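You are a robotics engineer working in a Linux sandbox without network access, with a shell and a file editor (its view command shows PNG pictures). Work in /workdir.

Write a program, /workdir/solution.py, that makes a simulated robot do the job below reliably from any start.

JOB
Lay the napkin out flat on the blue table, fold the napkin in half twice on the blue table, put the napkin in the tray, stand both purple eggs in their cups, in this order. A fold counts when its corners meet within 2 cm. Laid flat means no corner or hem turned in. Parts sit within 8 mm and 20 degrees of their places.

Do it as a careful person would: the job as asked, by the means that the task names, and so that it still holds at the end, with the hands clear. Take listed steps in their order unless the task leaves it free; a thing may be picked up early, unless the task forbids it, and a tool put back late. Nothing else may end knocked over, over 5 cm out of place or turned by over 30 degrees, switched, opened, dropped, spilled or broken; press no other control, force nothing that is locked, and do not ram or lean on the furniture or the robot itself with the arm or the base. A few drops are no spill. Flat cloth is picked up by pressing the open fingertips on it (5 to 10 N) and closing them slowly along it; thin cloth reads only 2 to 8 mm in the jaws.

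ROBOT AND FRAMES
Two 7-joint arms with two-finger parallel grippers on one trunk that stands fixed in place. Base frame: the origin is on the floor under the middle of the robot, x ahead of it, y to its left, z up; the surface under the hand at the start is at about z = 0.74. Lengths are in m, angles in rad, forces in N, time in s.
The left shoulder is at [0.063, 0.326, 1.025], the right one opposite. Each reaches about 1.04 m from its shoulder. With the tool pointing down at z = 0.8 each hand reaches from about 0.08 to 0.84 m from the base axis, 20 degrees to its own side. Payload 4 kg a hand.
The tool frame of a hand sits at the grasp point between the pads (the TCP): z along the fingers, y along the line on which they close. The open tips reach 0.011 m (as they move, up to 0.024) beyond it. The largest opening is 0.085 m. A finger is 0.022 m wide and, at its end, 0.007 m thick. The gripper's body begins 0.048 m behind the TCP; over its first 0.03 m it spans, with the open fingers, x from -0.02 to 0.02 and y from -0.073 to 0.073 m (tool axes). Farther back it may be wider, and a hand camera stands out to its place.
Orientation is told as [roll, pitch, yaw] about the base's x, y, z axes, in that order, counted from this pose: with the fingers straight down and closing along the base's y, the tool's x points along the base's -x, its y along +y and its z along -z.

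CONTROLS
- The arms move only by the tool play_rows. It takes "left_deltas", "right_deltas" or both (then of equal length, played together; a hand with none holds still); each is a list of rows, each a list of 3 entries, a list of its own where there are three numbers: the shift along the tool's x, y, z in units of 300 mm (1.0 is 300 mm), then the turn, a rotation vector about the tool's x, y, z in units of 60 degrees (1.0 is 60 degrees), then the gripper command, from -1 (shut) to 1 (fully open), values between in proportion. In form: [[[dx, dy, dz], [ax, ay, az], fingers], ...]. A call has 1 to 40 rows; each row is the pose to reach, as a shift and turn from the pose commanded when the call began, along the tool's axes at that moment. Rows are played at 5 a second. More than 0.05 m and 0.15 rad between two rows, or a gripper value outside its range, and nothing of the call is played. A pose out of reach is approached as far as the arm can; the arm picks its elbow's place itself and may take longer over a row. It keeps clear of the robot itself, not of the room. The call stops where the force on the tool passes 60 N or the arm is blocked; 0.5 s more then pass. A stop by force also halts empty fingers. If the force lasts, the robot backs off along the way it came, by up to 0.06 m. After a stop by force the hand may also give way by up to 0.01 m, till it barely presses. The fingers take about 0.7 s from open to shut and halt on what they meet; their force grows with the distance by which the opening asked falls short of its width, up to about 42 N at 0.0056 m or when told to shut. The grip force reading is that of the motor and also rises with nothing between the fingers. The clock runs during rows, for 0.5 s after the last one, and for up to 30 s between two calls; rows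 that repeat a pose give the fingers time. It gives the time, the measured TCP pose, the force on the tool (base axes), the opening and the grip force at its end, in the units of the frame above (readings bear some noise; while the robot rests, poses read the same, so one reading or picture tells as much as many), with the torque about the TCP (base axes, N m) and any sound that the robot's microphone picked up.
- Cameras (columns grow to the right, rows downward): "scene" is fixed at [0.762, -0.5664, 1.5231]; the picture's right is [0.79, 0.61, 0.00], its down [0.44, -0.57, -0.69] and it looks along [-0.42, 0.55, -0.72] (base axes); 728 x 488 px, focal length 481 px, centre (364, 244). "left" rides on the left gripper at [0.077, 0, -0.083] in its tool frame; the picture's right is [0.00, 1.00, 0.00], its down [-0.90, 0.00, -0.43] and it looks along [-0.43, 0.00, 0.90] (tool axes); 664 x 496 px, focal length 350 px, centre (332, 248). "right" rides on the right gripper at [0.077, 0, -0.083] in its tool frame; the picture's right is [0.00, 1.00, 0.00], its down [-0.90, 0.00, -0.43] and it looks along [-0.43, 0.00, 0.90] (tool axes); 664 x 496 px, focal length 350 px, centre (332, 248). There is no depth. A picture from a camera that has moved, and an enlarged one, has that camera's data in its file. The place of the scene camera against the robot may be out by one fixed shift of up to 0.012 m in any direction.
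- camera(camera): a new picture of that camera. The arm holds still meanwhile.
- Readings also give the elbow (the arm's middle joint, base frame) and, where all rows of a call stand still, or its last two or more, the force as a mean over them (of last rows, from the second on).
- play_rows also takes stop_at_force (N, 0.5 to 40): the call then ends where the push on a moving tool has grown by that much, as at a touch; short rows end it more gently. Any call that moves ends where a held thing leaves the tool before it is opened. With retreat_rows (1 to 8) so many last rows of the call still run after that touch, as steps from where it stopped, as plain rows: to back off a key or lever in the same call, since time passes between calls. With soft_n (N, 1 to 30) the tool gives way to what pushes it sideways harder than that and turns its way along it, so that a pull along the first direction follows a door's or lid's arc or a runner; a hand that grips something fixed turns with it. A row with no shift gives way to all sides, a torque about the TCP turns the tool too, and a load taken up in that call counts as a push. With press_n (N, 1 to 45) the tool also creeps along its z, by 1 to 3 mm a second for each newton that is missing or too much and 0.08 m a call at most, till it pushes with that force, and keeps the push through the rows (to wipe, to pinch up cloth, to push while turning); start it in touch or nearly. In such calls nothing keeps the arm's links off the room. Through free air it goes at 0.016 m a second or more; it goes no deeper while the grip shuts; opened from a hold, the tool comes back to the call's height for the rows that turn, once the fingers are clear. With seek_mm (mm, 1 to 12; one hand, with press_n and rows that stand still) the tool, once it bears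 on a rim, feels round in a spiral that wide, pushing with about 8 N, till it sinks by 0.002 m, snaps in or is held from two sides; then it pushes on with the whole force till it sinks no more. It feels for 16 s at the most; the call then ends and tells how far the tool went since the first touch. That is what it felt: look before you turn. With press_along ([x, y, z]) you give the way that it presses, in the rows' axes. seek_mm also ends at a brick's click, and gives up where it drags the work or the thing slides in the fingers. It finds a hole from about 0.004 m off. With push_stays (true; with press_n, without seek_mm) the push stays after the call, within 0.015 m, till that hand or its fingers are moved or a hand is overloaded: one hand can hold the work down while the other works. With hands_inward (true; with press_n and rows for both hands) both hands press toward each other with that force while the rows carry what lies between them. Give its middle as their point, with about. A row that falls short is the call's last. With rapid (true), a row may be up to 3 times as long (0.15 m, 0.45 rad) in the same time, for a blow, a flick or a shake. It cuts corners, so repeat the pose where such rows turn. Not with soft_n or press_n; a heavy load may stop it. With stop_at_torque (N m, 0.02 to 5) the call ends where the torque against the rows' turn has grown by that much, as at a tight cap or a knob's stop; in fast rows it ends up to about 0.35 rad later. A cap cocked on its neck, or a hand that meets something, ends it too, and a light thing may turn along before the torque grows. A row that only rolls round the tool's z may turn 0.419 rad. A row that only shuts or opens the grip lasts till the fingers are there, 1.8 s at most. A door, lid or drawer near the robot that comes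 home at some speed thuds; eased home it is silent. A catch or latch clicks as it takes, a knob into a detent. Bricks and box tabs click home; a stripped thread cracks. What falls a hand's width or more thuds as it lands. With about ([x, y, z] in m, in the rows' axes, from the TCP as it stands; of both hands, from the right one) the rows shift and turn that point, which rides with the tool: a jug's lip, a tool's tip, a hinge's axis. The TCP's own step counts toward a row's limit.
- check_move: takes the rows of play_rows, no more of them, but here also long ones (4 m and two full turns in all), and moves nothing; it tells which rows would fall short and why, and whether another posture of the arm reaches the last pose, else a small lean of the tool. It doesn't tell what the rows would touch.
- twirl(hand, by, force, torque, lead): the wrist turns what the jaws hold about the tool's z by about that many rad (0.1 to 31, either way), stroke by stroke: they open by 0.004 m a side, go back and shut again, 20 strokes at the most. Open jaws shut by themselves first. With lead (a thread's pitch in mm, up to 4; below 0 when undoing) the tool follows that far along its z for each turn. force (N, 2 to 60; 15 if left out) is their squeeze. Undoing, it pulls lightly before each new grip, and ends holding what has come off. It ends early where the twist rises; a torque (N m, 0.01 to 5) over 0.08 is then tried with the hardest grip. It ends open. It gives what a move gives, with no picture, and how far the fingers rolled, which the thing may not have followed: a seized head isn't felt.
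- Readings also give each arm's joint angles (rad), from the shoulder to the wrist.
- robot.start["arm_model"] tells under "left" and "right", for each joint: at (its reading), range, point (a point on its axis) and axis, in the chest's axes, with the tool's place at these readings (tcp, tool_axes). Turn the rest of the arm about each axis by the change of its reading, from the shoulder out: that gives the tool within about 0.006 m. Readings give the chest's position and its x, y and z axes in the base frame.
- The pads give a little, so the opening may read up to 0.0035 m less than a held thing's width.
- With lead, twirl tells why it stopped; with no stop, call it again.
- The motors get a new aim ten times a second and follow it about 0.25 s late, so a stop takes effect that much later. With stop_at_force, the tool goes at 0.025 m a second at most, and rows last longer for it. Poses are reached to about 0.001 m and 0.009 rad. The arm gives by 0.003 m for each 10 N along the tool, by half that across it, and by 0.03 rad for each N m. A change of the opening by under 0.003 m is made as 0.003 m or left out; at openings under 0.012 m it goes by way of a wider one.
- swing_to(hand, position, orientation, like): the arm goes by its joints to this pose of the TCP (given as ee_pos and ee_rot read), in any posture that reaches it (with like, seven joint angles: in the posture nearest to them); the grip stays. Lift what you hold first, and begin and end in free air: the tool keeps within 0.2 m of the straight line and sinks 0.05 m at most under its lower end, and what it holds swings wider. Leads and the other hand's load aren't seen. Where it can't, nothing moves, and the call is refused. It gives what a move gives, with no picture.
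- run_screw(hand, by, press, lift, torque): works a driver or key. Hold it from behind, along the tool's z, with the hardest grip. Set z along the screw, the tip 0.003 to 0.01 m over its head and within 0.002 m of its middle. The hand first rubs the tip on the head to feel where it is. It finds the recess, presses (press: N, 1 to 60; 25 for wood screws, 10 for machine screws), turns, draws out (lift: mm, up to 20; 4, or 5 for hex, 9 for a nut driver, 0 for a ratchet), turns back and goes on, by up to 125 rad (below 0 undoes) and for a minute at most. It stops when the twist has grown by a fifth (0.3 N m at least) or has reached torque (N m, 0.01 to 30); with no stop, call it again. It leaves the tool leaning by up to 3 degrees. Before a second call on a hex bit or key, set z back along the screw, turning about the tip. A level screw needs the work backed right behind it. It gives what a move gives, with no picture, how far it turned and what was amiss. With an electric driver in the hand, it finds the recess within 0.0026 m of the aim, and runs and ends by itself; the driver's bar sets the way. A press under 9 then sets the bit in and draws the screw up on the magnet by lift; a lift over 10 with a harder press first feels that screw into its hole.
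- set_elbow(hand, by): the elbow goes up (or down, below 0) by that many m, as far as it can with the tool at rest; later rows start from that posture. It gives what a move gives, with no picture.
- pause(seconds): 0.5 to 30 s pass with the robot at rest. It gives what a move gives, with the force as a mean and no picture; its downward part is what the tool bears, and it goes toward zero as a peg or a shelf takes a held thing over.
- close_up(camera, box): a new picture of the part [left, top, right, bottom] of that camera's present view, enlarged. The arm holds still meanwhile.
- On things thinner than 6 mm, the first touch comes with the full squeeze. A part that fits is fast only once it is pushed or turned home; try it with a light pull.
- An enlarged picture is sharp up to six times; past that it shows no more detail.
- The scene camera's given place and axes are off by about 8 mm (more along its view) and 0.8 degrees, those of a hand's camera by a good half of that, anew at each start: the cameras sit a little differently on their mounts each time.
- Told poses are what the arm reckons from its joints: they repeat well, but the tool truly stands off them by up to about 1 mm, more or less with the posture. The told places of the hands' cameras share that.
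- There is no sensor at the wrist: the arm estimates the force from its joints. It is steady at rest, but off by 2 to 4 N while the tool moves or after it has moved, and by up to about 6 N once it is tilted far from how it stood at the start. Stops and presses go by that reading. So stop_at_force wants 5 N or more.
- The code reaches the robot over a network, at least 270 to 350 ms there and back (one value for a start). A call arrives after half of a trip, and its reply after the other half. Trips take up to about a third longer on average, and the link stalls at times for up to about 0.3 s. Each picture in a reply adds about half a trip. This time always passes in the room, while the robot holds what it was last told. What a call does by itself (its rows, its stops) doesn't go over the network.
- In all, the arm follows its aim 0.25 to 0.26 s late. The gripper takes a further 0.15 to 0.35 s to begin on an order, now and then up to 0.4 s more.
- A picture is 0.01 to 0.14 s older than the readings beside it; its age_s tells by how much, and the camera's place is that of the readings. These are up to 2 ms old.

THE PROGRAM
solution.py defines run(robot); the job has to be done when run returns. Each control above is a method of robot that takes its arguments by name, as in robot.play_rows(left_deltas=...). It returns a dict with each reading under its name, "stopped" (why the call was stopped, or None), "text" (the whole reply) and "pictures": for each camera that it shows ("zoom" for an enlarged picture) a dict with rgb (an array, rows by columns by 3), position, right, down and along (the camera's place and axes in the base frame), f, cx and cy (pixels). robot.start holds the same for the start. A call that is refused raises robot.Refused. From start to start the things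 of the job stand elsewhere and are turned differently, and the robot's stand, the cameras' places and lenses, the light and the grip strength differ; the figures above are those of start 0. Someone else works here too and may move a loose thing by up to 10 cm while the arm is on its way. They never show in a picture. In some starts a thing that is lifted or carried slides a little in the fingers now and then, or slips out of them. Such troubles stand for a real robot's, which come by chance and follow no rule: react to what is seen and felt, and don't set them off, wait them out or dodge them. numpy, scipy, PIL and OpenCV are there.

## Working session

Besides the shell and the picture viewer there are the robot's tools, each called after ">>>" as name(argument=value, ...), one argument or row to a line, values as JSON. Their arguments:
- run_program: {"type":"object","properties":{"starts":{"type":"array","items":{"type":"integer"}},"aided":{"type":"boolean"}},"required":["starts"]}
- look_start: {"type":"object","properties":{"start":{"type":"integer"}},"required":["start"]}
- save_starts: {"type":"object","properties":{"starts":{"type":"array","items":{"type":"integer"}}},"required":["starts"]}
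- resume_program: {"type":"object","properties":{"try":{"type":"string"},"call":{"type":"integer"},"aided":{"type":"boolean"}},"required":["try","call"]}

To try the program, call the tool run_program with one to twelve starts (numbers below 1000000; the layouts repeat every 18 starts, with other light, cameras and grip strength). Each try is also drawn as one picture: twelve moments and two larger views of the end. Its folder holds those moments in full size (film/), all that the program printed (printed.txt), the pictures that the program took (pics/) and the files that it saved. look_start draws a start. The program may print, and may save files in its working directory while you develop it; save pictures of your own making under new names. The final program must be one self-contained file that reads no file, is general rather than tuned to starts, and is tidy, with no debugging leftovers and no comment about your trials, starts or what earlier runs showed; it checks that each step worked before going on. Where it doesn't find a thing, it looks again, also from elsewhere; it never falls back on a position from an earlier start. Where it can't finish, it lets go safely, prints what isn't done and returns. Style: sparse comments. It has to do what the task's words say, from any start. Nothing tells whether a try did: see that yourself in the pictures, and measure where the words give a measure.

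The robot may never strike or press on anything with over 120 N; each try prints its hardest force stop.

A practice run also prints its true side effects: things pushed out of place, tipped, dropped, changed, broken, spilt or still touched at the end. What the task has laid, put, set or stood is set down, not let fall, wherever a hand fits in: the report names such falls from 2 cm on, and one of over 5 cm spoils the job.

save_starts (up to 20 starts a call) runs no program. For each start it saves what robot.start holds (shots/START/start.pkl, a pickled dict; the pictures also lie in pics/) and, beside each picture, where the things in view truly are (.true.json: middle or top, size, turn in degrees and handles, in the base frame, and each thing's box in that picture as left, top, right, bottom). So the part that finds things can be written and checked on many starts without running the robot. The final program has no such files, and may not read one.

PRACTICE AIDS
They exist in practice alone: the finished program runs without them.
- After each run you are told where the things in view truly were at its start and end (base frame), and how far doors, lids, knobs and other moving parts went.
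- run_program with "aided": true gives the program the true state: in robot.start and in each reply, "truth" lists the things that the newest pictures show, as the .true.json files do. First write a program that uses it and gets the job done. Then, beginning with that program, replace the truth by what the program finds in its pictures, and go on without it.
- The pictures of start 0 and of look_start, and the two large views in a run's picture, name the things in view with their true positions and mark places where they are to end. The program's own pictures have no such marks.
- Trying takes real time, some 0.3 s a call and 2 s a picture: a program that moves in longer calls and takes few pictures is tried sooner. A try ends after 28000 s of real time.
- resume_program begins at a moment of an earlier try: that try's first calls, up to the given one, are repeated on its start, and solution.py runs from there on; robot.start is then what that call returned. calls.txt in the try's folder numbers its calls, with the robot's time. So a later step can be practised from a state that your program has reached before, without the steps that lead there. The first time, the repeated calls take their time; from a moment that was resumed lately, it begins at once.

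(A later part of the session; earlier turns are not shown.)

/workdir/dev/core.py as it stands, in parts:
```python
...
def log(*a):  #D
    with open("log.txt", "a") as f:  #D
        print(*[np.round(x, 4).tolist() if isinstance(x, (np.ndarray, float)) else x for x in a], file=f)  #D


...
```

>>> run_program(
  starts=[0,1,2,3,4,5,6,7,9,10],
  aided=true,
)

```text
start 0: the program ran to its end; ended at 217 s after 80 calls; force stops 0; side effects: none; picture: runs/021_start0/film.png
truly, at the start (base frame, m): napkin middle [0.569, 0.157, 0.756], its own corners [[0.532, 0.149, 0.741], [0.465, 0.186, 0.754], [0.565, 0.277, 0.741], [0.7, 0.075, 0.741]], 31% lying open; blue table top [0.597, 0.298, 0.74], turned 90.0 degrees; breakfast tray top [0.452, -0.18, 0.745], turned -90.0 degrees; purple egg middle [0.382, -0.395, 0.775], turned 90.0 degrees; purple egg middle [0.45, -0.395, 0.775], turned 90.0 degrees; tray middle [0.452, -0.18, 0.75], turned -90.0 degrees; double egg cup middle [0.575, -0.18, 0.76], turned 90.0 degrees; drying stand middle [0.416, -0.395, 0.747], turned 180.0 degrees; green iced cake middle [0.417, 0.5, 0.752], turned -175.0 degrees
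truly, at the end (base frame, m): napkin middle [0.497, 0.147, 0.743], its own corners [[0.659, 0.061, 0.759], [0.404, 0.302, 0.741], [0.411, 0.333, 0.75], [0.637, 0.117, 0.741]], 53% lying open; blue table top [0.597, 0.298, 0.74], turned 90.0 degrees; breakfast tray top [0.452, -0.18, 0.745], turned -90.0 degrees; purple egg middle [0.382, -0.395, 0.775], turned 90.0 degrees; purple egg middle [0.45, -0.395, 0.775], turned 90.0 degrees; tray middle [0.452, -0.18, 0.75], turned -90.0 degrees; double egg cup middle [0.575, -0.18, 0.76], turned 90.0 degrees; drying stand middle [0.416, -0.395, 0.747], turned 180.0 degrees
truly, parts that move: pink cake box right side turns from 90 (shut) to 0 (open) degrees: 0 at the start, 0 to 0 on the way, 0 at the end; pink cake box right back ear turns from 90 (shut) to 0 (open) degrees: 0 at the start, 0 to 0 on the way, 0 at the end; pink cake box right lid wing turns from 90 (shut) to 0 (open) degrees: 0 at the start, 0 to 0 on the way, 0 at the end; pink cake box right front ear turns from 90 (shut) to 0 (open) degrees: -0 at the start, -0 to -0 on the way, -0 at the end; pink cake box lid turns from 90 (shut) to 0 (open) degrees: -0 at the start, -0 to -0 on the way, -0 at the end; pink cake box lid flap turns from 90 (shut) to 0 (open) degrees: 0 at the start, 0 to 0 on the way, 0 at the end; pink cake box back wall turns from 90 (shut) to 0 (open) degrees: -0 at the start, -0 to -0 on the way, -0 at the end; pink cake box wall top turns from 90 (shut) to 0 (open) degrees: -0 at the start, -0 to -0 on the way, -0 at the end

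start 1: the program ran to its end; ended at 327 s after 119 calls; force stops 0; side effects: none; picture: runs/021_start1/film.png
truly, at the start (base frame, m): napkin middle [0.592, 0.152, 0.757], its own corners [[0.576, 0.114, 0.741], [0.488, 0.175, 0.751], [0.522, 0.257, 0.741], [0.732, 0.102, 0.741]], 31% lying open; blue table top [0.597, 0.248, 0.74], turned 90.0 degrees; breakfast tray top [0.452, -0.23, 0.745], turned -90.0 degrees; purple egg middle [0.346, -0.41, 0.761], turned 173.0 degrees; purple egg middle [0.666, -0.392, 0.761], turned 59.0 degrees; tray middle [0.452, -0.23, 0.75], turned -90.0 degrees; double egg cup middle [0.575, -0.23, 0.76], turned 90.0 degrees; drying stand middle [0.487, -0.415, 0.747], turned -180.0 degrees
truly, at the end (base frame, m): napkin middle [0.485, 0.142, 0.741], its own corners [[0.315, -0.033, 0.742], [0.314, 0.305, 0.747], [0.657, 0.317, 0.745], [0.657, -0.03, 0.746]], 97% lying open; blue table top [0.597, 0.248, 0.74], turned 90.0 degrees; breakfast tray top [0.452, -0.23, 0.745], turned -90.0 degrees; purple egg middle [0.346, -0.41, 0.761], turned 173.0 degrees; purple egg middle [0.666, -0.392, 0.761], turned 59.0 degrees; green iced cake middle [0.417, 0.45, 0.752], turned -175.0 degrees; tray middle [0.452, -0.23, 0.75], turned -90.0 degrees; pink cake box right front ear middle [0.36, 0.542, 0.741], turned to -0.0 degrees (shut 90.0, open 0.0); pink cake box right side middle [0.45, 0.542, 0.741], turned to 0.0 degrees (shut 90.0, open 0.0); pink cake box right back ear middle [0.538, 0.542, 0.741], turned to 0.0 degrees (shut 90.0, open 0.0); double egg cup middle [0.575, -0.23, 0.76], turned 90.0 degrees; pink cake box inner wall middle [0.312, 0.65, 0.741], turned to 0.0 degrees (shut 90.0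, open 0.0); pink cake box wall top middle [0.337, 0.65, 0.741], turned to -0.0 degrees (shut 90.0, open 0.0); pink cake box front wall middle [0.362, 0.65, 0.741], turned to -0.0 degrees (shut 90.0, open 0.0); pink cake box middle [0.45, 0.65, 0.741], turned -90.0 degrees; pink cake box right lid wing middle [0.624, 0.552, 0.741], turned to 0.0 degrees (shut 90.0, open 0.0)
truly, parts that move: pink cake box right side turns from 90 (shut) to 0 (open) degrees: 0 at the start, 0 to 0 on the way, 0 at the end; pink cake box right back ear turns from 90 (shut) to 0 (open) degrees: 0 at the start, 0 to 0 on the way, 0 at the end; pink cake box right front ear turns from 90 (shut) to 0 (open) degrees: -0 at the start, -0 to -0 on the way, -0 at the end; pink cake box right lid wing turns from 90 (shut) to 0 (open) degrees: 0 at the start, 0 to 0 on the way, 0 at the end; pink cake box back wall turns from 90 (shut) to 0 (open) degrees: -0 at the start, -0 to -0 on the way, -0 at the end; pink cake box lid turns from 90 (shut) to 0 (open) degrees: -0 at the start, -0 to -0 on the way, -0 at the end; pink cake box lid flap turns from 90 (shut) to 0 (open) degrees: 0 at the start, 0 to 0 on the way, 0 at the end; pink cake box inner wall turns from 90 (shut) to 0 (open) degrees: 0 at the start, 0 to 0 on the way, 0 at the end

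start 2: the program ran to its end; ended at 314 s after 115 calls; force stops 0; side effects: none; picture: runs/021_start2/film.png
truly, at the start (base frame, m): napkin middle [0.42, 0.152, 0.759], its own corners [[0.364, 0.134, 0.741], [0.317, 0.146, 0.758], [0.375, 0.243, 0.741], [0.597, 0.137, 0.741]], 29% lying open; blue table top [0.547, 0.248, 0.74], turned 90.0 degrees; breakfast tray top [0.402, -0.23, 0.745], turned -90.0 degrees; purple egg middle [0.417, -0.407, 0.775], turned 88.0 degrees; purple egg middle [0.484, -0.41, 0.775], turned 88.0 degrees; double egg cup middle [0.525, -0.23, 0.76], turned 90.0 degrees; tray middle [0.402, -0.23, 0.75], turned -90.0 degrees; drying stand middle [0.451, -0.408, 0.747], turned 178.0 degrees; green iced cake middle [0.367, 0.45, 0.752], turned -175.0 degrees
truly, at the end (base frame, m): napkin middle [0.535, 0.153, 0.749], its own corners [[0.461, 0.012, 0.741], [0.663, 0.0, 0.741], [0.629, 0.292, 0.741], [0.406, 0.293, 0.741]], 52% lying open; blue table top [0.547, 0.248, 0.74], turned 90.0 degrees; breakfast tray top [0.402, -0.23, 0.745], turned -90.0 degrees; purple egg middle [0.417, -0.407, 0.775], turned 88.0 degrees; purple egg middle [0.484, -0.41, 0.775], turned 88.0 degrees; double egg cup middle [0.525, -0.23, 0.76], turned 90.0 degrees; pink cake box right lid wing middle [0.574, 0.552, 0.741], turned to 0.0 degrees (shut 90.0, open 0.0); pink cake box right back ear middle [0.488, 0.542, 0.741], turned to 0.0 degrees (shut 90.0, open 0.0); green iced cake middle [0.367, 0.45, 0.752], turned -175.0 degrees; tray middle [0.402, -0.23, 0.75], turned -90.0 degrees; pink cake box right side middle [0.4, 0.542, 0.741], turned to 0.0 degrees (shut 90.0, open 0.0); pink cake box lid flap middle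 [0.65, 0.65, 0.741], turned to 0.0 degrees (shut 90.0, open 0.0); pink cake box lid middle [0.571, 0.65, 0.741], turned to -0.0 degrees (shut 90.0, open 0.0); leaflet middle [0.79, 0.65, 0.873], turned -90.0 degrees; pink cake box back wall middle [0.488, 0.65, 0.741], turned to -0.0 degrees (shut 90.0, open 0.0)
truly, parts that move: pink cake box right back ear turns from 90 (shut) to 0 (open) degrees: 0 at the start, 0 to 0 on the way, 0 at the end; pink cake box right side turns from 90 (shut) to 0 (open) degrees: 0 at the start, 0 to 0 on the way, 0 at the end; pink cake box right front ear turns from 90 (shut) to 0 (open) degrees: -0 at the start, -0 to -0 on the way, -0 at the end; pink cake box right lid wing turns from 90 (shut) to 0 (open) degrees: 0 at the start, 0 to 0 on the way, 0 at the end; pink cake box lid flap turns from 90 (shut) to 0 (open) degrees: 0 at the start, 0 to 0 on the way, 0 at the end; pink cake box lid turns from 90 (shut) to 0 (open) degrees: -0 at the start, -0 to -0 on the way, -0 at the end; pink cake box back wall turns from 90 (shut) to 0 (open) degrees: -0 at the start, -0 to -0 on the way, -0 at the end; pink cake box front wall turns from 90 (shut) to 0 (open) degrees: -0 at the start, -0 to -0 on the way, -0 at the end

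start 3: the program ran to its end; ended at 269 s after 94 calls; force stops 0; side effects: none; picture: runs/021_start3/film.png
truly, at the start (base frame, m): napkin middle [0.646, 0.212, 0.756], its own corners [[0.609, 0.199, 0.741], [0.552, 0.261, 0.751], [0.631, 0.321, 0.741], [0.769, 0.108, 0.742]], 32% lying open; blue table top [0.697, 0.348, 0.74], turned 90.0 degrees; breakfast tray top [0.552, -0.13, 0.745], turned -90.0 degrees; purple egg middle [0.442, -0.31, 0.761], turned -150.0 degrees; purple egg middle [0.77, -0.296, 0.761], turned 133.0 degrees; tray middle [0.552, -0.13, 0.75], turned -90.0 degrees; green iced cake middle [0.517, 0.55, 0.752], turned -175.0 degrees; drying stand middle [0.587, -0.315, 0.747], turned -180.0 degrees; double egg cup middle [0.675, -0.13, 0.76], turned 90.0 degrees; pink cake box right side middle [0.55, 0.642, 0.741], turned to 0.0 degrees (shut 90.0, open 0.0); pink cake box right front ear middle [0.46, 0.642, 0.741], turned to -0.0 degrees (shut 90.0, open 0.0); pink cake box right back ear middle [0.638, 0.642, 0.741], turned to 0.0 degrees (shut 90.0, open 0.0); pink cake box right lid wing middle [0.724, 0.652, 0.741], turned to 0.0 degrees (shut 90.0, open 0.0)
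truly, at the end (base frame, m): napkin middle [0.589, 0.212, 0.742], its own corners [[0.783, 0.186, 0.741], [0.485, 0.374, 0.741], [0.479, 0.377, 0.744], [0.779, 0.19, 0.749]], 51% lying open; blue table top [0.697, 0.348, 0.74], turned 90.0 degrees; breakfast tray top [0.552, -0.13, 0.745], turned -90.0 degrees; purple egg middle [0.442, -0.31, 0.761], turned -150.0 degrees; purple egg middle [0.77, -0.296, 0.761], turned 133.0 degrees; tray middle [0.552, -0.13, 0.75], turned -90.0 degrees; drying stand middle [0.587, -0.315, 0.747], turned -180.0 degrees; double egg cup middle [0.675, -0.13, 0.76], turned 90.0 degrees
truly, parts that move: pink cake box right side turns from 90 (shut) to 0 (open) degrees: 0 at the start, 0 to 0 on the way, 0 at the end; pink cake box right front ear turns from 90 (shut) to 0 (open) degrees: -0 at the start, -0 to -0 on the way, -0 at the end; pink cake box right back ear turns from 90 (shut) to 0 (open) degrees: 0 at the start, 0 to 0 on the way, 0 at the end; pink cake box right lid wing turns from 90 (shut) to 0 (open) degrees: 0 at the start, 0 to 0 on the way, 0 at the end; pink cake box lid turns from 90 (shut) to 0 (open) degrees: -0 at the start, -0 to -0 on the way, -0 at the end; pink cake box back wall turns from 90 (shut) to 0 (open) degrees: -0 at the start, -0 to -0 on the way, -0 at the end; pink cake box lid flap turns from 90 (shut) to 0 (open) degrees: 0 at the start, 0 to 0 on the way, 0 at the end; pink cake box inner wall turns from 90 (shut) to 0 (open) degrees: 0 at the start, 0 to 0 on the way, 0 at the end

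start 4: the program ran to its end; ended at 338 s after 126 calls; force stops 0; side effects: none; picture: runs/021_start4/film.png
truly, at the start (base frame, m): napkin middle [0.582, 0.204, 0.757], its own corners [[0.572, 0.151, 0.74], [0.495, 0.159, 0.745], [0.527, 0.286, 0.742], [0.756, 0.202, 0.743]], 34% lying open; blue table top [0.647, 0.248, 0.74], turned 90.0 degrees; breakfast tray top [0.502, -0.23, 0.745], turned -90.0 degrees; purple egg middle [0.715, -0.438, 0.761], turned 69.0 degrees; purple egg middle [0.542, -0.405, 0.775], turned 88.0 degrees; green iced cake middle [0.467, 0.45, 0.752], turned -175.0 degrees; drying stand middle [0.508, -0.404, 0.747], turned 178.0 degrees; pink cake box right side middle [0.5, 0.542, 0.741], turned to 0.0 degrees (shut 90.0, open 0.0)
truly, at the end (base frame, m): napkin middle [0.605, 0.185, 0.744], its own corners [[0.702, -0.046, 0.741], [0.681, 0.239, 0.74], [0.399, 0.326, 0.749], [0.707, 0.284, 0.749]], 45% lying open; blue table top [0.647, 0.248, 0.74], turned 90.0 degrees; breakfast tray top [0.499, -0.24, 0.745], turned -87.0 degrees; purple egg middle [0.715, -0.438, 0.761], turned 69.0 degrees; purple egg middle [0.542, -0.405, 0.775], turned 88.0 degrees; double egg cup middle [0.621, -0.233, 0.76], turned 93.0 degrees; pink cake box right lid wing middle [0.674, 0.552, 0.741], turned to 0.0 degrees (shut 90.0, open 0.0); pink cake box right back ear middle [0.588, 0.542, 0.741], turned to 0.0 degrees (shut 90.0, open 0.0); green iced cake middle [0.467, 0.45, 0.752], turned -175.0 degrees; tray middle [0.499, -0.24, 0.75], turned -87.0 degrees; pink cake box right side middle [0.5, 0.542, 0.741], turned to 0.0 degrees (shut 90.0, open 0.0); pink cake box lid middle [0.672, 0.65, 0.741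], turned to -0.0 degrees (shut 90.0, open 0.0); pink cake box lid flap middle [0.75, 0.65, 0.741], turned to 0.0 degrees (shut 90.0, open 0.0); pink cake box back wall middle [0.589, 0.65, 0.741], turned to -0.0 degrees (shut 90.0, open 0.0); pink cake box right front ear middle [0.41, 0.542, 0.741], turned to -0.0 degrees (shut 90.0, open 0.0); leaflet middle [0.891, 0.65, 0.873], turned -90.0 degrees
truly, parts that move: pink cake box right side turns from 90 (shut) to 0 (open) degrees: 0 at the start, 0 to 0 on the way, 0 at the end; pink cake box right front ear turns from 90 (shut) to 0 (open) degrees: -0 at the start, -0 to -0 on the way, -0 at the end; pink cake box right back ear turns from 90 (shut) to 0 (open) degrees: 0 at the start, 0 to 0 on the way, 0 at the end; pink cake box right lid wing turns from 90 (shut) to 0 (open) degrees: 0 at the start, 0 to 0 on the way, 0 at the end; pink cake box back wall turns from 90 (shut) to 0 (open) degrees: -0 at the start, -0 to -0 on the way, -0 at the end; pink cake box front wall turns from 90 (shut) to 0 (open) degrees: -0 at the start, -0 to -0 on the way, -0 at the end; pink cake box wall top turns from 90 (shut) to 0 (open) degrees: -0 at the start, -0 to -0 on the way, -0 at the end; pink cake box lid turns from 90 (shut) to 0 (open) degrees: -0 at the start, -0 to -0 on the way, -0 at the end

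start 5: the program ran to its end; ended at 330 s after 125 calls; force stops 0; side effects: none; picture: runs/021_start5/film.png
truly, at the start (base frame, m): napkin middle [0.564, 0.33, 0.757], its own corners [[0.537, 0.293, 0.741], [0.465, 0.333, 0.766], [0.503, 0.449, 0.741], [0.707, 0.273, 0.741]], 32% lying open; blue table top [0.597, 0.348, 0.74], turned 90.0 degrees; breakfast tray top [0.452, -0.13, 0.745], turned -90.0 degrees; purple egg middle [0.4, -0.347, 0.761], turned -173.0 degrees; purple egg middle [0.607, -0.322, 0.775], turned 83.0 degrees; tray middle [0.452, -0.13, 0.75], turned -90.0 degrees; double egg cup middle [0.575, -0.13, 0.76], turned 90.0 degrees; drying stand middle [0.573, -0.318, 0.747], turned 173.0 degrees; green iced cake middle [0.417, 0.55, 0.752], turned -175.0 degrees
truly, at the end (base frame, m): napkin middle [0.483, 0.236, 0.742], its own corners [[0.31, 0.072, 0.748], [0.318, 0.403, 0.746], [0.651, 0.409, 0.741], [0.654, 0.061, 0.741]], 95% lying open; blue table top [0.597, 0.348, 0.74], turned 90.0 degrees; breakfast tray top [0.452, -0.13, 0.745], turned -90.0 degrees; purple egg middle [0.4, -0.347, 0.761], turned -173.0 degrees; purple egg middle [0.607, -0.322, 0.775], turned 83.0 degrees; green iced cake middle [0.417, 0.55, 0.752], turned -175.0 degrees; tray middle [0.452, -0.13, 0.75], turned -90.0 degrees; pink cake box right front ear middle [0.36, 0.642, 0.741], turned to -0.0 degrees (shut 90.0, open 0.0); pink cake box right side middle [0.45, 0.642, 0.741], turned to 0.0 degrees (shut 90.0, open 0.0); double egg cup middle [0.575, -0.13, 0.76], turned 90.0 degrees; pink cake box right back ear middle [0.538, 0.642, 0.741], turned to 0.0 degrees (shut 90.0, open 0.0); pink cake box inner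 wall middle [0.313, 0.75, 0.741], turned to 0.0 degrees (shut 90.0, open 0.0); pink cake box front wall middle [0.362, 0.75, 0.741], turned to -0.0 degrees (shut 90.0, open 0.0); pink cake box middle [0.45, 0.75, 0.741], turned -90.0 degrees; pink cake box right lid wing middle [0.624, 0.652, 0.741], turned to 0.0 degrees (shut 90.0, open 0.0); pink cake box back wall middle [0.539, 0.75, 0.741], turned to -0.0 degrees (shut 90.0, open 0.0)
truly, parts that move: pink cake box right back ear turns from 90 (shut) to 0 (open) degrees: 0 at the start, 0 to 0 on the way, 0 at the end; pink cake box right side turns from 90 (shut) to 0 (open) degrees: 0 at the start, 0 to 0 on the way, 0 at the end; pink cake box right front ear turns from 90 (shut) to 0 (open) degrees: -0 at the start, -0 to -0 on the way, -0 at the end; pink cake box right lid wing turns from 90 (shut) to 0 (open) degrees: 0 at the start, 0 to 0 on the way, 0 at the end; pink cake box back wall turns from 90 (shut) to 0 (open) degrees: -0 at the start, -0 to -0 on the way, -0 at the end; pink cake box lid turns from 90 (shut) to 0 (open) degrees: -0 at the start, -0 to -0 on the way, -0 at the end; pink cake box front wall turns from 90 (shut) to 0 (open) degrees: -0 at the start, -0 to -0 on the way, -0 at the end; pink cake box lid flap turns from 90 (shut) to 0 (open) degrees: 0 at the start, 0 to 0 on the way, 0 at the end

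start 6: the program ran to its end; ended at 153 s after 54 calls; force stops 0; side effects: none; picture: runs/021_start6/film.png
truly, at the start (base frame, m): napkin middle [0.6, 0.177, 0.758], its own corners [[0.583, 0.143, 0.74], [0.505, 0.174, 0.763], [0.535, 0.305, 0.741], [0.743, 0.147, 0.741]], 31% lying open; blue table top [0.647, 0.248, 0.74], turned 90.0 degrees; breakfast tray top [0.502, -0.23, 0.745], turned -90.0 degrees; purple egg middle [0.56, -0.408, 0.775], turned 86.0 degrees; purple egg middle [0.426, -0.396, 0.761], turned 177.0 degrees; tray middle [0.502, -0.23, 0.75], turned -90.0 degrees; double egg cup middle [0.625, -0.23, 0.76], turned 90.0 degrees; drying stand middle [0.594, -0.41, 0.747], turned 176.0 degrees; green iced cake middle [0.467, 0.45, 0.752], turned -175.0 degrees
truly, at the end (base frame, m): napkin middle [0.541, 0.11, 0.741], its own corners [[0.737, 0.08, 0.741], [0.441, 0.273, 0.741], [0.436, 0.281, 0.741], [0.729, 0.084, 0.743]], 51% lying open; blue table top [0.647, 0.248, 0.74], turned 90.0 degrees; breakfast tray top [0.502, -0.23, 0.745], turned -90.0 degrees; purple egg middle [0.56, -0.408, 0.775], turned 86.0 degrees; purple egg middle [0.426, -0.396, 0.761], turned 177.0 degrees; tray middle [0.502, -0.23, 0.75], turned -90.0 degrees; double egg cup middle [0.625, -0.23, 0.76], turned 90.0 degrees; drying stand middle [0.594, -0.41, 0.747], turned 176.0 degrees
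truly, parts that move: pink cake box right front ear turns from 90 (shut) to 0 (open) degrees: -0 at the start, -0 to -0 on the way, -0 at the end; pink cake box right side turns from 90 (shut) to 0 (open) degrees: 0 at the start, 0 to 0 on the way, 0 at the end; pink cake box right back ear turns from 90 (shut) to 0 (open) degrees: 0 at the start, 0 to 0 on the way, 0 at the end; pink cake box right lid wing turns from 90 (shut) to 0 (open) degrees: 0 at the start, 0 to 0 on the way, 0 at the end; pink cake box back wall turns from 90 (shut) to 0 (open) degrees: -0 at the start, -0 to -0 on the way, -0 at the end; pink cake box front wall turns from 90 (shut) to 0 (open) degrees: -0 at the start, -0 to -0 on the way, -0 at the end; pink cake box lid turns from 90 (shut) to 0 (open) degrees: -0 at the start, -0 to -0 on the way, -0 at the end; pink cake box wall top turns from 90 (shut) to 0 (open) degrees: -0 at the start, -0 to -0 on the way, -0 at the end

start 7: the program ran to its end; ended at 270 s after 97 calls; force stops 0; side effects: none; picture: runs/021_start7/film.png
truly, at the start (base frame, m): napkin middle [0.612, 0.094, 0.756], its own corners [[0.587, 0.067, 0.741], [0.505, 0.114, 0.745], [0.572, 0.199, 0.743], [0.76, 0.044, 0.741]], 32% lying open; blue table top [0.647, 0.248, 0.74], turned 90.0 degrees; breakfast tray top [0.502, -0.23, 0.745], turned -90.0 degrees; purple egg middle [0.47, -0.421, 0.761], turned -141.0 degrees; purple egg middle [0.656, -0.428, 0.775], turned 85.0 degrees; tray middle [0.502, -0.23, 0.75], turned -90.0 degrees; double egg cup middle [0.625, -0.23, 0.76], turned 90.0 degrees; drying stand middle [0.622, -0.425, 0.747], turned 175.0 degrees
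truly, at the end (base frame, m): napkin middle [0.537, 0.111, 0.742], its own corners [[0.73, 0.082, 0.741], [0.436, 0.274, 0.741], [0.437, 0.275, 0.744], [0.714, 0.091, 0.749]], 51% lying open; blue table top [0.647, 0.248, 0.74], turned 90.0 degrees; breakfast tray top [0.502, -0.23, 0.745], turned -90.0 degrees; purple egg middle [0.47, -0.421, 0.761], turned -141.0 degrees; purple egg middle [0.656, -0.428, 0.775], turned 85.0 degrees; tray middle [0.502, -0.23, 0.75], turned -90.0 degrees; double egg cup middle [0.625, -0.23, 0.76], turned 90.0 degrees; drying stand middle [0.622, -0.425, 0.747], turned 175.0 degrees
truly, parts that move: pink cake box right front ear turns from 90 (shut) to 0 (open) degrees: -0 at the start, -0 to -0 on the way, -0 at the end; pink cake box right side turns from 90 (shut) to 0 (open) degrees: 0 at the start, 0 to 0 on the way, 0 at the end; pink cake box right back ear turns from 90 (shut) to 0 (open) degrees: 0 at the start, 0 to 0 on the way, 0 at the end; pink cake box right lid wing turns from 90 (shut) to 0 (open) degrees: 0 at the start, 0 to 0 on the way, 0 at the end; pink cake box lid turns from 90 (shut) to 0 (open) degrees: -0 at the start, -0 to -0 on the way, -0 at the end; pink cake box back wall turns from 90 (shut) to 0 (open) degrees: -0 at the start, -0 to -0 on the way, -0 at the end; pink cake box lid flap turns from 90 (shut) to 0 (open) degrees: 0 at the start, 0 to 0 on the way, 0 at the end; pink cake box front wall turns from 90 (shut) to 0 (open) degrees: -0 at the start, -0 to -0 on the way, -0 at the end

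start 9: the program ran to its end; ended at 308 s after 108 calls; force stops 0; side effects: none; picture: runs/021_start9/film.png
truly, at the start (base frame, m): napkin middle [0.484, 0.236, 0.755], its own corners [[0.448, 0.221, 0.741], [0.393, 0.289, 0.745], [0.506, 0.329, 0.741], [0.594, 0.114, 0.741]], 32% lying open; blue table top [0.547, 0.398, 0.74], turned 90.0 degrees; breakfast tray top [0.402, -0.08, 0.745], turned -90.0 degrees; purple egg middle [0.264, -0.277, 0.761], turned 26.0 degrees; purple egg middle [0.595, -0.292, 0.761], turned 42.0 degrees; double egg cup middle [0.525, -0.08, 0.76], turned 90.0 degrees; tray middle [0.402, -0.08, 0.75], turned -90.0 degrees; drying stand middle [0.437, -0.265, 0.747], turned -180.0 degrees; green iced cake middle [0.367, 0.6, 0.752], turned -175.0 degrees
truly, at the end (base frame, m): napkin middle [0.487, 0.25, 0.744], its own corners [[0.68, 0.202, 0.748], [0.399, 0.413, 0.741], [0.383, 0.398, 0.742], [0.671, 0.232, 0.744]], 48% lying open; blue table top [0.547, 0.398, 0.74], turned 90.0 degrees; breakfast tray top [0.402, -0.08, 0.745], turned -90.0 degrees; purple egg middle [0.264, -0.277, 0.761], turned 26.0 degrees; purple egg middle [0.595, -0.292, 0.761], turned 42.0 degrees; tray middle [0.402, -0.08, 0.75], turned -90.0 degrees; double egg cup middle [0.525, -0.08, 0.76], turned 90.0 degrees; drying stand middle [0.437, -0.265, 0.747], turned -180.0 degrees
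truly, parts that move: pink cake box right side turns from 90 (shut) to 0 (open) degrees: 0 at the start, 0 to 0 on the way, 0 at the end; pink cake box right back ear turns from 90 (shut) to 0 (open) degrees: 0 at the start, 0 to 0 on the way, 0 at the end; pink cake box right front ear turns from 90 (shut) to 0 (open) degrees: -0 at the start, -0 to -0 on the way, -0 at the end; pink cake box right lid wing turns from 90 (shut) to 0 (open) degrees: 0 at the start, 0 to 0 on the way, 0 at the end; pink cake box lid flap turns from 90 (shut) to 0 (open) degrees: 0 at the start, 0 to 0 on the way, 0 at the end; pink cake box lid turns from 90 (shut) to 0 (open) degrees: -0 at the start, -0 to -0 on the way, -0 at the end; pink cake box back wall turns from 90 (shut) to 0 (open) degrees: -0 at the start, -0 to -0 on the way, -0 at the end; pink cake box front wall turns from 90 (shut) to 0 (open) degrees: -0 at the start, -0 to -0 on the way, -0 at the end

start 10: the program ran to its end; ended at 344 s after 120 calls; force stops 0; side effects: none; picture: runs/021_start10/film.png
truly, at the start (base frame, m): napkin middle [0.544, 0.262, 0.756], its own corners [[0.505, 0.252, 0.741], [0.444, 0.294, 0.748], [0.549, 0.364, 0.741], [0.69, 0.181, 0.743]], 33% lying open; blue table top [0.547, 0.348, 0.74], turned 90.0 degrees; breakfast tray top [0.402, -0.13, 0.745], turned -90.0 degrees; purple egg middle [0.353, -0.31, 0.775], turned 70.0 degrees; purple egg middle [0.65, -0.268, 0.761], turned 25.0 degrees; double egg cup middle [0.525, -0.13, 0.76], turned 90.0 degrees; tray middle [0.402, -0.13, 0.75], turned -90.0 degrees; drying stand middle [0.385, -0.322, 0.747], turned 160.0 degrees; green iced cake middle [0.367, 0.55, 0.752], turned -175.0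 degrees
truly, at the end (base frame, m): napkin middle [0.438, 0.356, 0.751], its own corners [[0.372, 0.422, 0.741], [0.626, 0.371, 0.741], [0.428, 0.31, 0.741], [0.355, 0.343, 0.742]], 32% lying open; blue table top [0.547, 0.348, 0.74], turned 90.0 degrees; breakfast tray top [0.402, -0.13, 0.745], turned -90.0 degrees; purple egg middle [0.353, -0.31, 0.775], turned 70.0 degrees; double egg cup middle [0.525, -0.13, 0.76], turned 90.0 degrees; pink cake box right lid wing middle [0.574, 0.652, 0.741], turned to 0.0 degrees (shut 90.0, open 0.0); pink cake box right back ear middle [0.488, 0.642, 0.741], turned to 0.0 degrees (shut 90.0, open 0.0); green iced cake middle [0.367, 0.55, 0.752], turned -175.0 degrees; tray middle [0.402, -0.13, 0.75], turned -90.0 degrees; pink cake box right side middle [0.4, 0.642, 0.741], turned to 0.0 degrees (shut 90.0, open 0.0); pink cake box lid flap middle [0.65, 0.75, 0.741], turned to 0.0 degrees (shut 90.0, open 0.0); pink cake box lid middle [0.571, 0.75, 0.741], turned to -0.0 degrees (shut 90.0, open 0.0); leaflet middle [0.79, 0.75, 0.873], turned -90.0 degrees; pink cake box back wall middle [0.488, 0.75, 0.741], turned to -0.0 degrees (shut 90.0, open 0.0)
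truly, parts that move: pink cake box right back ear turns from 90 (shut) to 0 (open) degrees: 0 at the start, 0 to 0 on the way, 0 at the end; pink cake box right side turns from 90 (shut) to 0 (open) degrees: 0 at the start, 0 to 0 on the way, 0 at the end; pink cake box right front ear turns from 90 (shut) to 0 (open) degrees: -0 at the start, -0 to -0 on the way, -0 at the end; pink cake box right lid wing turns from 90 (shut) to 0 (open) degrees: 0 at the start, 0 to 0 on the way, 0 at the end; pink cake box lid flap turns from 90 (shut) to 0 (open) degrees: 0 at the start, 0 to 0 on the way, 0 at the end; pink cake box lid turns from 90 (shut) to 0 (open) degrees: -0 at the start, -0 to -0 on the way, -0 at the end; pink cake box back wall turns from 90 (shut) to 0 (open) degrees: -0 at the start, -0 to -0 on the way, -0 at the end
```

```bash
cd /workdir; cat > dev/lg.sh <<'EOF'
#!/bin/bash
# compact log view: lg.sh "grep pattern" runs...
p=$1; shift
for r in "$@"; do echo "== $r"; grep -E "$p" $r/log.txt | sed -E 's/ top [0-9.]+//; s/area //; s/overview/ov/; s/^  +/ /' | cut -c1-${W:-150}; done
EOF
chmod +x dev/lg.sh; W=130 dev/lg.sh "^overview|^CYC|laid|square|FOLD|!|CRASH|lost|Give" runs/021_start{0,1,2,3,4}
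```

```text
== runs/021_start0
ov 73.7 0.31 [184, 78, 136, 243] 0.314  c3k1:0.97(2,0) c2k0:0.93(0,1)
CYCLE 1 [0.565, 0.278] 0.93 [0.7017, 0.0753] 0.97
 ! 91.7 stopped in row 8 (right hand): the force on the tool changed by as much as was asked; the commanded pose now lies on the r
 laid 103.4 1 0.2429
ov 110.0 0.8 [302, 290, 219, 283] 0.824  c3k1:0.44(-1,4)
CYCLE -1.0 [0.3498, 0.3262] 0.55 [0.3298, 0.0492] 0.52
 ! 129.6 stopped in row 3 (left hand): the force on the tool changed by as much as was asked; the commanded pose now lies on the r
 laid 141.7 -1.0 0.1807
ov 149.8 0.84 [316, 285, 258, 327] 0.854  c2k0:0.92(4,4) c0k1:0.88(-16,5) c3k1:0.50(0,3)
CYCLE 1.0 [0.6491, 0.388] 0.92 [0.6327, 0.0598] 0.5
 ! 166.8 stopped in row 4 (right hand): the force on the tool changed by as much as was asked; the commanded pose now lies on the 
 laid 179.3 1.0 0.241
ov 185.2 0.95 [337, 346, 346, 337] 0.977  c1k1:0.94(0,3) c0k2:0.87(-1,0) c3k1:0.87(0,2) c2k0:0.79(1,0)
 square 0.9767 0.3351 0.792 0.0024 [1, 2, 1, 0]
ov 215.9 0.53 [63, 351, 33, 313] 0.537  c2k0:0.94(2,3) c1k0:0.87(-97,-118) c0k1:0.75(-73,-89) c0k0:0.15(2,-2)
FOLD1 {'ahead': 0.02, 'high': 0.045} 215.9 open 0.53 z [19, 1, 10, 1] d01,12,23,30,02,13 [351, 33, 313, 63, 368, 298] [7, 31] [-22
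== runs/021_start1
ov 73.2 0.31 [156, 108, 89, 261] 0.315  c2k0:0.88(-1,-2) c1k1:0.85(-1,-1) c3k1:0.77(1,-2)
CYCLE 1 [0.5208, 0.2555] 0.88 [0.7331, 0.1002] 0.77
 ! 91.3 stopped in row 7 (left hand): the force on the tool changed by as much as was asked; the commanded pose now lies on the ro
 laid 103.1 1 0.2222
ov 109.7 0.8 [278, 339, 355, 300] 0.821  c1k1:0.96(0,-1) c2k0:0.95(0,-1) c0k2:0.90(0,-4) c3k0:0.04(4,1)
CYCLE -1.0 [0.3143, 0.2922] 0.96 [0.3698, -0.0449] 0.9
 ! 127.7 stopped in row 7 (right hand): the force on the tool changed by as much as was asked; the commanded pose now lies on the 
 laid 139.5 -1.0 0.257
ov 145.8 0.93 [325, 351, 356, 342] 0.948  c1k1:0.95(-1,-1) c2k0:0.95(0,-1) c0k2:0.90(-2,-4) c3k1:0.66(1,-3)
 square 0.9481 0.3278 0.6565 0.0324 [1, 2, 1, 0]
CYCLE -1.0 [0.311, 0.3098] 0.95 [0.313, -0.0441] 0.9
 ! 165.2 stopped in row 5 (right hand): the force on the tool changed by as much as was asked; the commanded pose now lies on the 
 laid 177.0 -1.0 0.2688
ov 185.3 0.97 [339, 320, 328, 348] 0.983  c2k0:0.95(-1,0) c3k1:0.95(2,-3) c0k2:0.82(-1,-2)
 square 0.9834 0.291 0.3295 0.0022 [2, 1, 0, 0]
CYCLE 1.0 [0.6663, 0.3101] 0.95 [0.6606, -0.0406] 0.95
 laid 210.1 1.0 0.265
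ov 218.9 0.95 [327, 335, 323, 327] 0.964  c0k2:0.90(-2,-3) c2k0:0.90(0,-1) c1k1:0.86(-3,2) c3k1:0.21(0,-1)
 square 0.9642 0.3247 0.2118 0.0109 [1, 2, 1, 0]
CYCLE -1.0 [0.3144, 0.2899] 0.86 [0.3123, -0.0503] 0.9
 ! 239.1 stopped in row 6 (left hand): the force on the tool changed by as much as was asked; the commanded pose now lies on the r
 laid 250.8 -1.0 0.2707
ov 259.1 0.95 [311, 296, 341, 345] 0.975  c3k1:0.94(4,-4) c1k1:0.92(-2,2) c2k0:0.89(-1,-2)
 square 0.9753 0.314 0.161 0.0014 [1, 2, 1, 0]
CYCLE 1.0 [0.6554, 0.3312] 0.89 [0.6532, -0.0162] 0.94
 ! 275.3 stopped in row 3 (right hand): the force on the tool changed by as much as was asked; the commanded pose now lies on the 
 laid 287.4 1.0 0.2556
ov 293.2 0.89 [327, 342, 322, 335] 0.912  c1k1:0.95(-2,2) c3k1:0.92(4,-4) c0k2:0.85(-3,-3) c2k1:0.25(-1,0)
 square 0.9121 0.3229 0.2522 0.0277 [1, 2, 1, 1]
CYCLE -1.0 [0.3221, 0.287] 0.95 [0.3443, -0.0589] 0.85
 ! 313.1 stopped in row 5 (left hand): the force on the tool changed by as much as was asked; the commanded pose now lies on the r
 laid 325.0 -1.0 0.2546
CRASH Traceback (most recent call last):
 square = J.flatten()
 raise GiveUp("the napkin would not lie flat")
<run_path>.GiveUp: the napkin would not lie flat
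== runs/021_start2
ov 71.7 0.29 [233, 51, 114, 246] 0.298  c3k1:0.63(5,-1) c2k1:-0.33(-2,-6)
CYCLE 1 [0.3169, 0.1753] None [0.6016, 0.1365] 0.63
 ! 92.3 stopped in row 22 (right hand): the force on the tool changed by as much as was asked; the commanded pose now lies on the 
 laid 104.1 1 0.3496
ov 110.8 0.46 [328, 289, 284, 303] 0.482  c0k2:0.78(0,0) c1k1:0.61(3,2) c3k0:0.41(3,-3)
CYCLE 1 [0.4267, 0.1846] 0.78 [0.6442, -0.0656] 0.41
 ! 128.1 stopped in row 3 (right hand): the force on the tool changed by as much as was asked; the commanded pose now lies on the 
 laid 139.8 1 0.227
ov 145.8 0.56 [304, 228, 321, 194] 0.569  c2k0:0.90(2,-2) c1k1:0.81(0,1) c3k1:0.53(6,-4) c0k2:0.48(2,2)
CYCLE -1.0 [0.3964, 0.3101] 0.81 [0.4636, -0.0066] 0.9
 ! 158.8 stopped in row 8 (right hand): the held thing left the tool; the commanded pose is now the measured one
 lost [0.002, 0.0]
 laid 169.3 -1.0 0.2133
ov 176.4 0.29 [239, 168, 179, 199] 0.293  c2k0:0.83(30,-7) c1k1:0.56(0,1) c3k1:0.54(3,-2)
CYCLE 1 [0.6692, 0.3029] 0.52 [0.4003, 0.155] None
 ! 195.7 stopped in row 9 (left hand): the force on the tool changed by as much as was asked; the commanded pose now lies on the r
 laid 207.4 1 0.2567
ov 214.0 0.41 [158, 301, 91, 272] 0.420  c2k0:0.80(1,0) c0k2:0.56(0,3)
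CYCLE 1 [0.6218, 0.3131] 0.38 [0.4841, 0.0301] 0.8
 ! 232.5 stopped in row 5 (right hand): the force on the tool changed by as much as was asked; the commanded pose now lies on the 
 laid 244.3 1 0.2299
ov 250.1 0.47 [133, 243, 297, 250] 0.486  c2k0:0.77(2,0) c1k0:0.24(6,0)
CYCLE 1 [0.3689, 0.1688] 0.77 [0.6095, -0.009] None
 ! 267.4 stopped in row 3 (right hand): the force on the tool changed by as much as was asked; the commanded pose now lies on the 
 laid 279.1 1 0.1972
ov 284.9 0.34 [173, 176, 267, 235] 0.338  c2k0:0.83(3,0) c1k1:0.78(1,-2)
CYCLE 1 [0.6385, 0.2579] 0.83 [0.6698, -0.0094] 0.78
 ! 300.5 stopped in row 3 (right hand): the force on the tool changed by as much as was asked; the commanded pose now lies on the 
 laid 312.0 1 0.1806
CRASH Traceback (most recent call last):
 square = J.flatten()
 raise GiveUp("the napkin would not lie flat")
<run_path>.GiveUp: the napkin would not lie flat
== runs/021_start3
ov 73.2 0.32 [184, 85, 100, 254] 0.325  c3k1:0.97(2,-1) c2k0:0.84(0,-1)
CYCLE 1 [0.631, 0.3199] 0.84 [0.7706, 0.1068] 0.97
 ! 92.4 stopped in row 14 (left hand): the force on the tool changed by as much as was asked; the commanded pose now lies on the r
 laid 104.4 1 0.2681
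ov 111.3 0.91 [352, 352, 249, 342] 0.926  c1k1:0.97(0,1) c0k2:0.95(-2,-2) c3k1:0.91(2,-2) c2k1:0.60(46,8)
 square 0.9256 0.2941 0.5968 0.0122 [2, 1, 1, 1]
CYCLE -1.0 [0.4268, 0.4257] 0.97 [0.3996, 0.0723] 0.95
 ! 131.7 stopped in row 6 (left hand): the force on the tool changed by as much as was asked; the commanded pose now lies on the r
 laid 144.5 -1.0 0.2707
ov 153.5 0.93 [297, 345, 350, 347] 0.943  c2k0:0.96(0,0) c1k1:0.95(-2,1) c3k1:0.93(2,-2) c0k2:0.83(-27,-3)
 square 0.9429 0.3255 0.8304 0.0173 [1, 2, 1, 0]
CYCLE -1.0 [0.402, 0.4131] 0.95 [0.4325, 0.0678] 0.83
 ! 173.6 stopped in row 6 (left hand): the force on the tool changed by as much as was asked; the commanded pose now lies on the r
 laid 185.5 -1.0 0.2719
ov 194.6 0.92 [289, 338, 349, 346] 0.939  c2k0:0.97(-1,-1) c1k1:0.94(-2,1) c3k1:0.94(1,-2) c0k2:0.58(-28,10)
 square 0.9388 0.3197 0.5759 0.0113 [2, 1, 0, 1]
CYCLE 1.0 [0.7431, 0.3753] 0.97 [0.706, 0.0295] 0.94
 ! 212.9 stopped in row 5 (left hand): the force on the tool changed by as much as was asked; the commanded pose now lies on the r
 laid 224.9 1.0 0.2633
ov 231.8 0.98 [341, 345, 346, 353] 0.995  c2k0:0.97(1,-1) c3k1:0.94(1,-2) c1k1:0.94(-2,1) c0k2:0.86(0,1)
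 square 0.9955 0.342 0.8567 0.0029 [1, 2, 1, 0]
ov 268.5 0.51 [10, 352, 7, 354] 0.515  c2k0:0.98(0,0) c2k1:0.96(-91,-151) c0k2:0.96(-90,-149) c0k1:0.95(2,2)
FOLD1 {'ahead': 0.045, 'high': 0.015} 268.5 open 0.51 z [1, 1, 4, 9] d01,12,23,30,02,13 [352, 7, 354, 10, 359, 347] [-6, 3] [-4, 4
== runs/021_start4
ov 72.6 0.34 [191, 78, 131, 244] 0.341  c3k1:0.95(1,1) c2k0:-0.07(0,-5)
CYCLE 1 [0.5382, 0.3088] None [0.7565, 0.2028] 0.95
 ! 91.2 stopped in row 5 (left hand): the force on the tool changed by as much as was asked; the commanded pose now lies on the ro
 laid 103.0 1 0.2067
ov 109.5 0.74 [339, 228, 253, 324] 0.752  c3k1:0.96(3,-1) c0k2:0.94(-3,-2) c1k2:0.79(12,55) c2k0:0.66(0,2)
CYCLE -1.0 [0.3591, 0.0565] 0.94 [0.6955, -0.0182] 0.96
 ! 132.5 stopped in row 16 (left hand): the held thing left the tool; the commanded pose is now the measured one
 lost [0.0, 0.0021]
 laid 141.9 -1.0 0.2566
ov 151.6 0.42 [180, 152, 137, 247] 0.428 CUT c1k0:0.63(67,25) c3k1:0.52(-1,-1)
ov 153.9 0.42 [180, 152, 137, 247] 0.434 CUT c1k0:0.72(65,28) c3k1:0.55(-1,-1)
CYCLE 1 [0.7519, 0.1062] 0.72 [0.4045, -0.0277] None
 ! 170.9 stopped in row 7 (left hand): the force on the tool changed by as much as was asked; the commanded pose now lies on the r
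 laid 182.7 1 0.2775
ov 189.5 0.58 [279, 287, 97, 228] 0.596  c0k2:0.93(-4,0) c1k1:0.76(23,45)
CYCLE -1.0 [0.6546, 0.3155] 0.76 [0.3803, 0.1272] 0.93
 ! 207.5 stopped in row 7 (right hand): the force on the tool changed by as much as was asked; the commanded pose now lies on the 
 laid 220.0 -1.0 0.2791
ov 228.2 0.71 [300, 300, 212, 223] 0.730  c0k2:0.90(-2,-2) c2k1:0.73(1,43)
CYCLE -1.0 [0.5754, 0.3562] 0.73 [0.355, -0.0402] 0.9
 ! 249.7 stopped in row 16 (left hand): the force on the tool changed by as much as was asked; the commanded pose now lies on the 
 laid 261.5 -1.0 0.3771
ov 269.7 0.43 [321, 292, 250, 244] 0.430 CUT c2k0:0.62(-7,26)
ov 271.8 0.43 [321, 292, 250, 244] 0.429 CUT c2k0:0.64(-3,24)
CYCLE 1 [0.5551, 0.2048] None [0.391, -0.077] None
 ! 289.0 stopped in row 6 (right hand): the force on the tool changed by as much as was asked; the commanded pose now lies on the 
 laid 301.0 1 0.2491
ov 306.8 0.43 [321, 284, 289, 296] 0.428  c2k1:0.38(0,-2) c0k2:0.07(-4,-3)
CYCLE 1 [0.7254, 0.2943] None [0.6843, -0.0115] 0.41
 ! 323.6 stopped in row 4 (right hand): the force on the tool changed by as much as was asked; the commanded pose now lies on the 
 laid 335.4 1 0.2516
CRASH Traceback (most recent call last):
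 square = J.flatten()
 raise GiveUp("the napkin would not lie flat")
<run_path>.GiveUp: the napkin would not lie flat
```

```bash
cd /workdir/dev; python dv.py 7 0.5 225 "high(d) or (t>70 and d['pic']['position'][2]>1.2 and d['hand']=='left')" ../runs/021_start{1,2,3,4,5,10}
```

```text
(no output)
```

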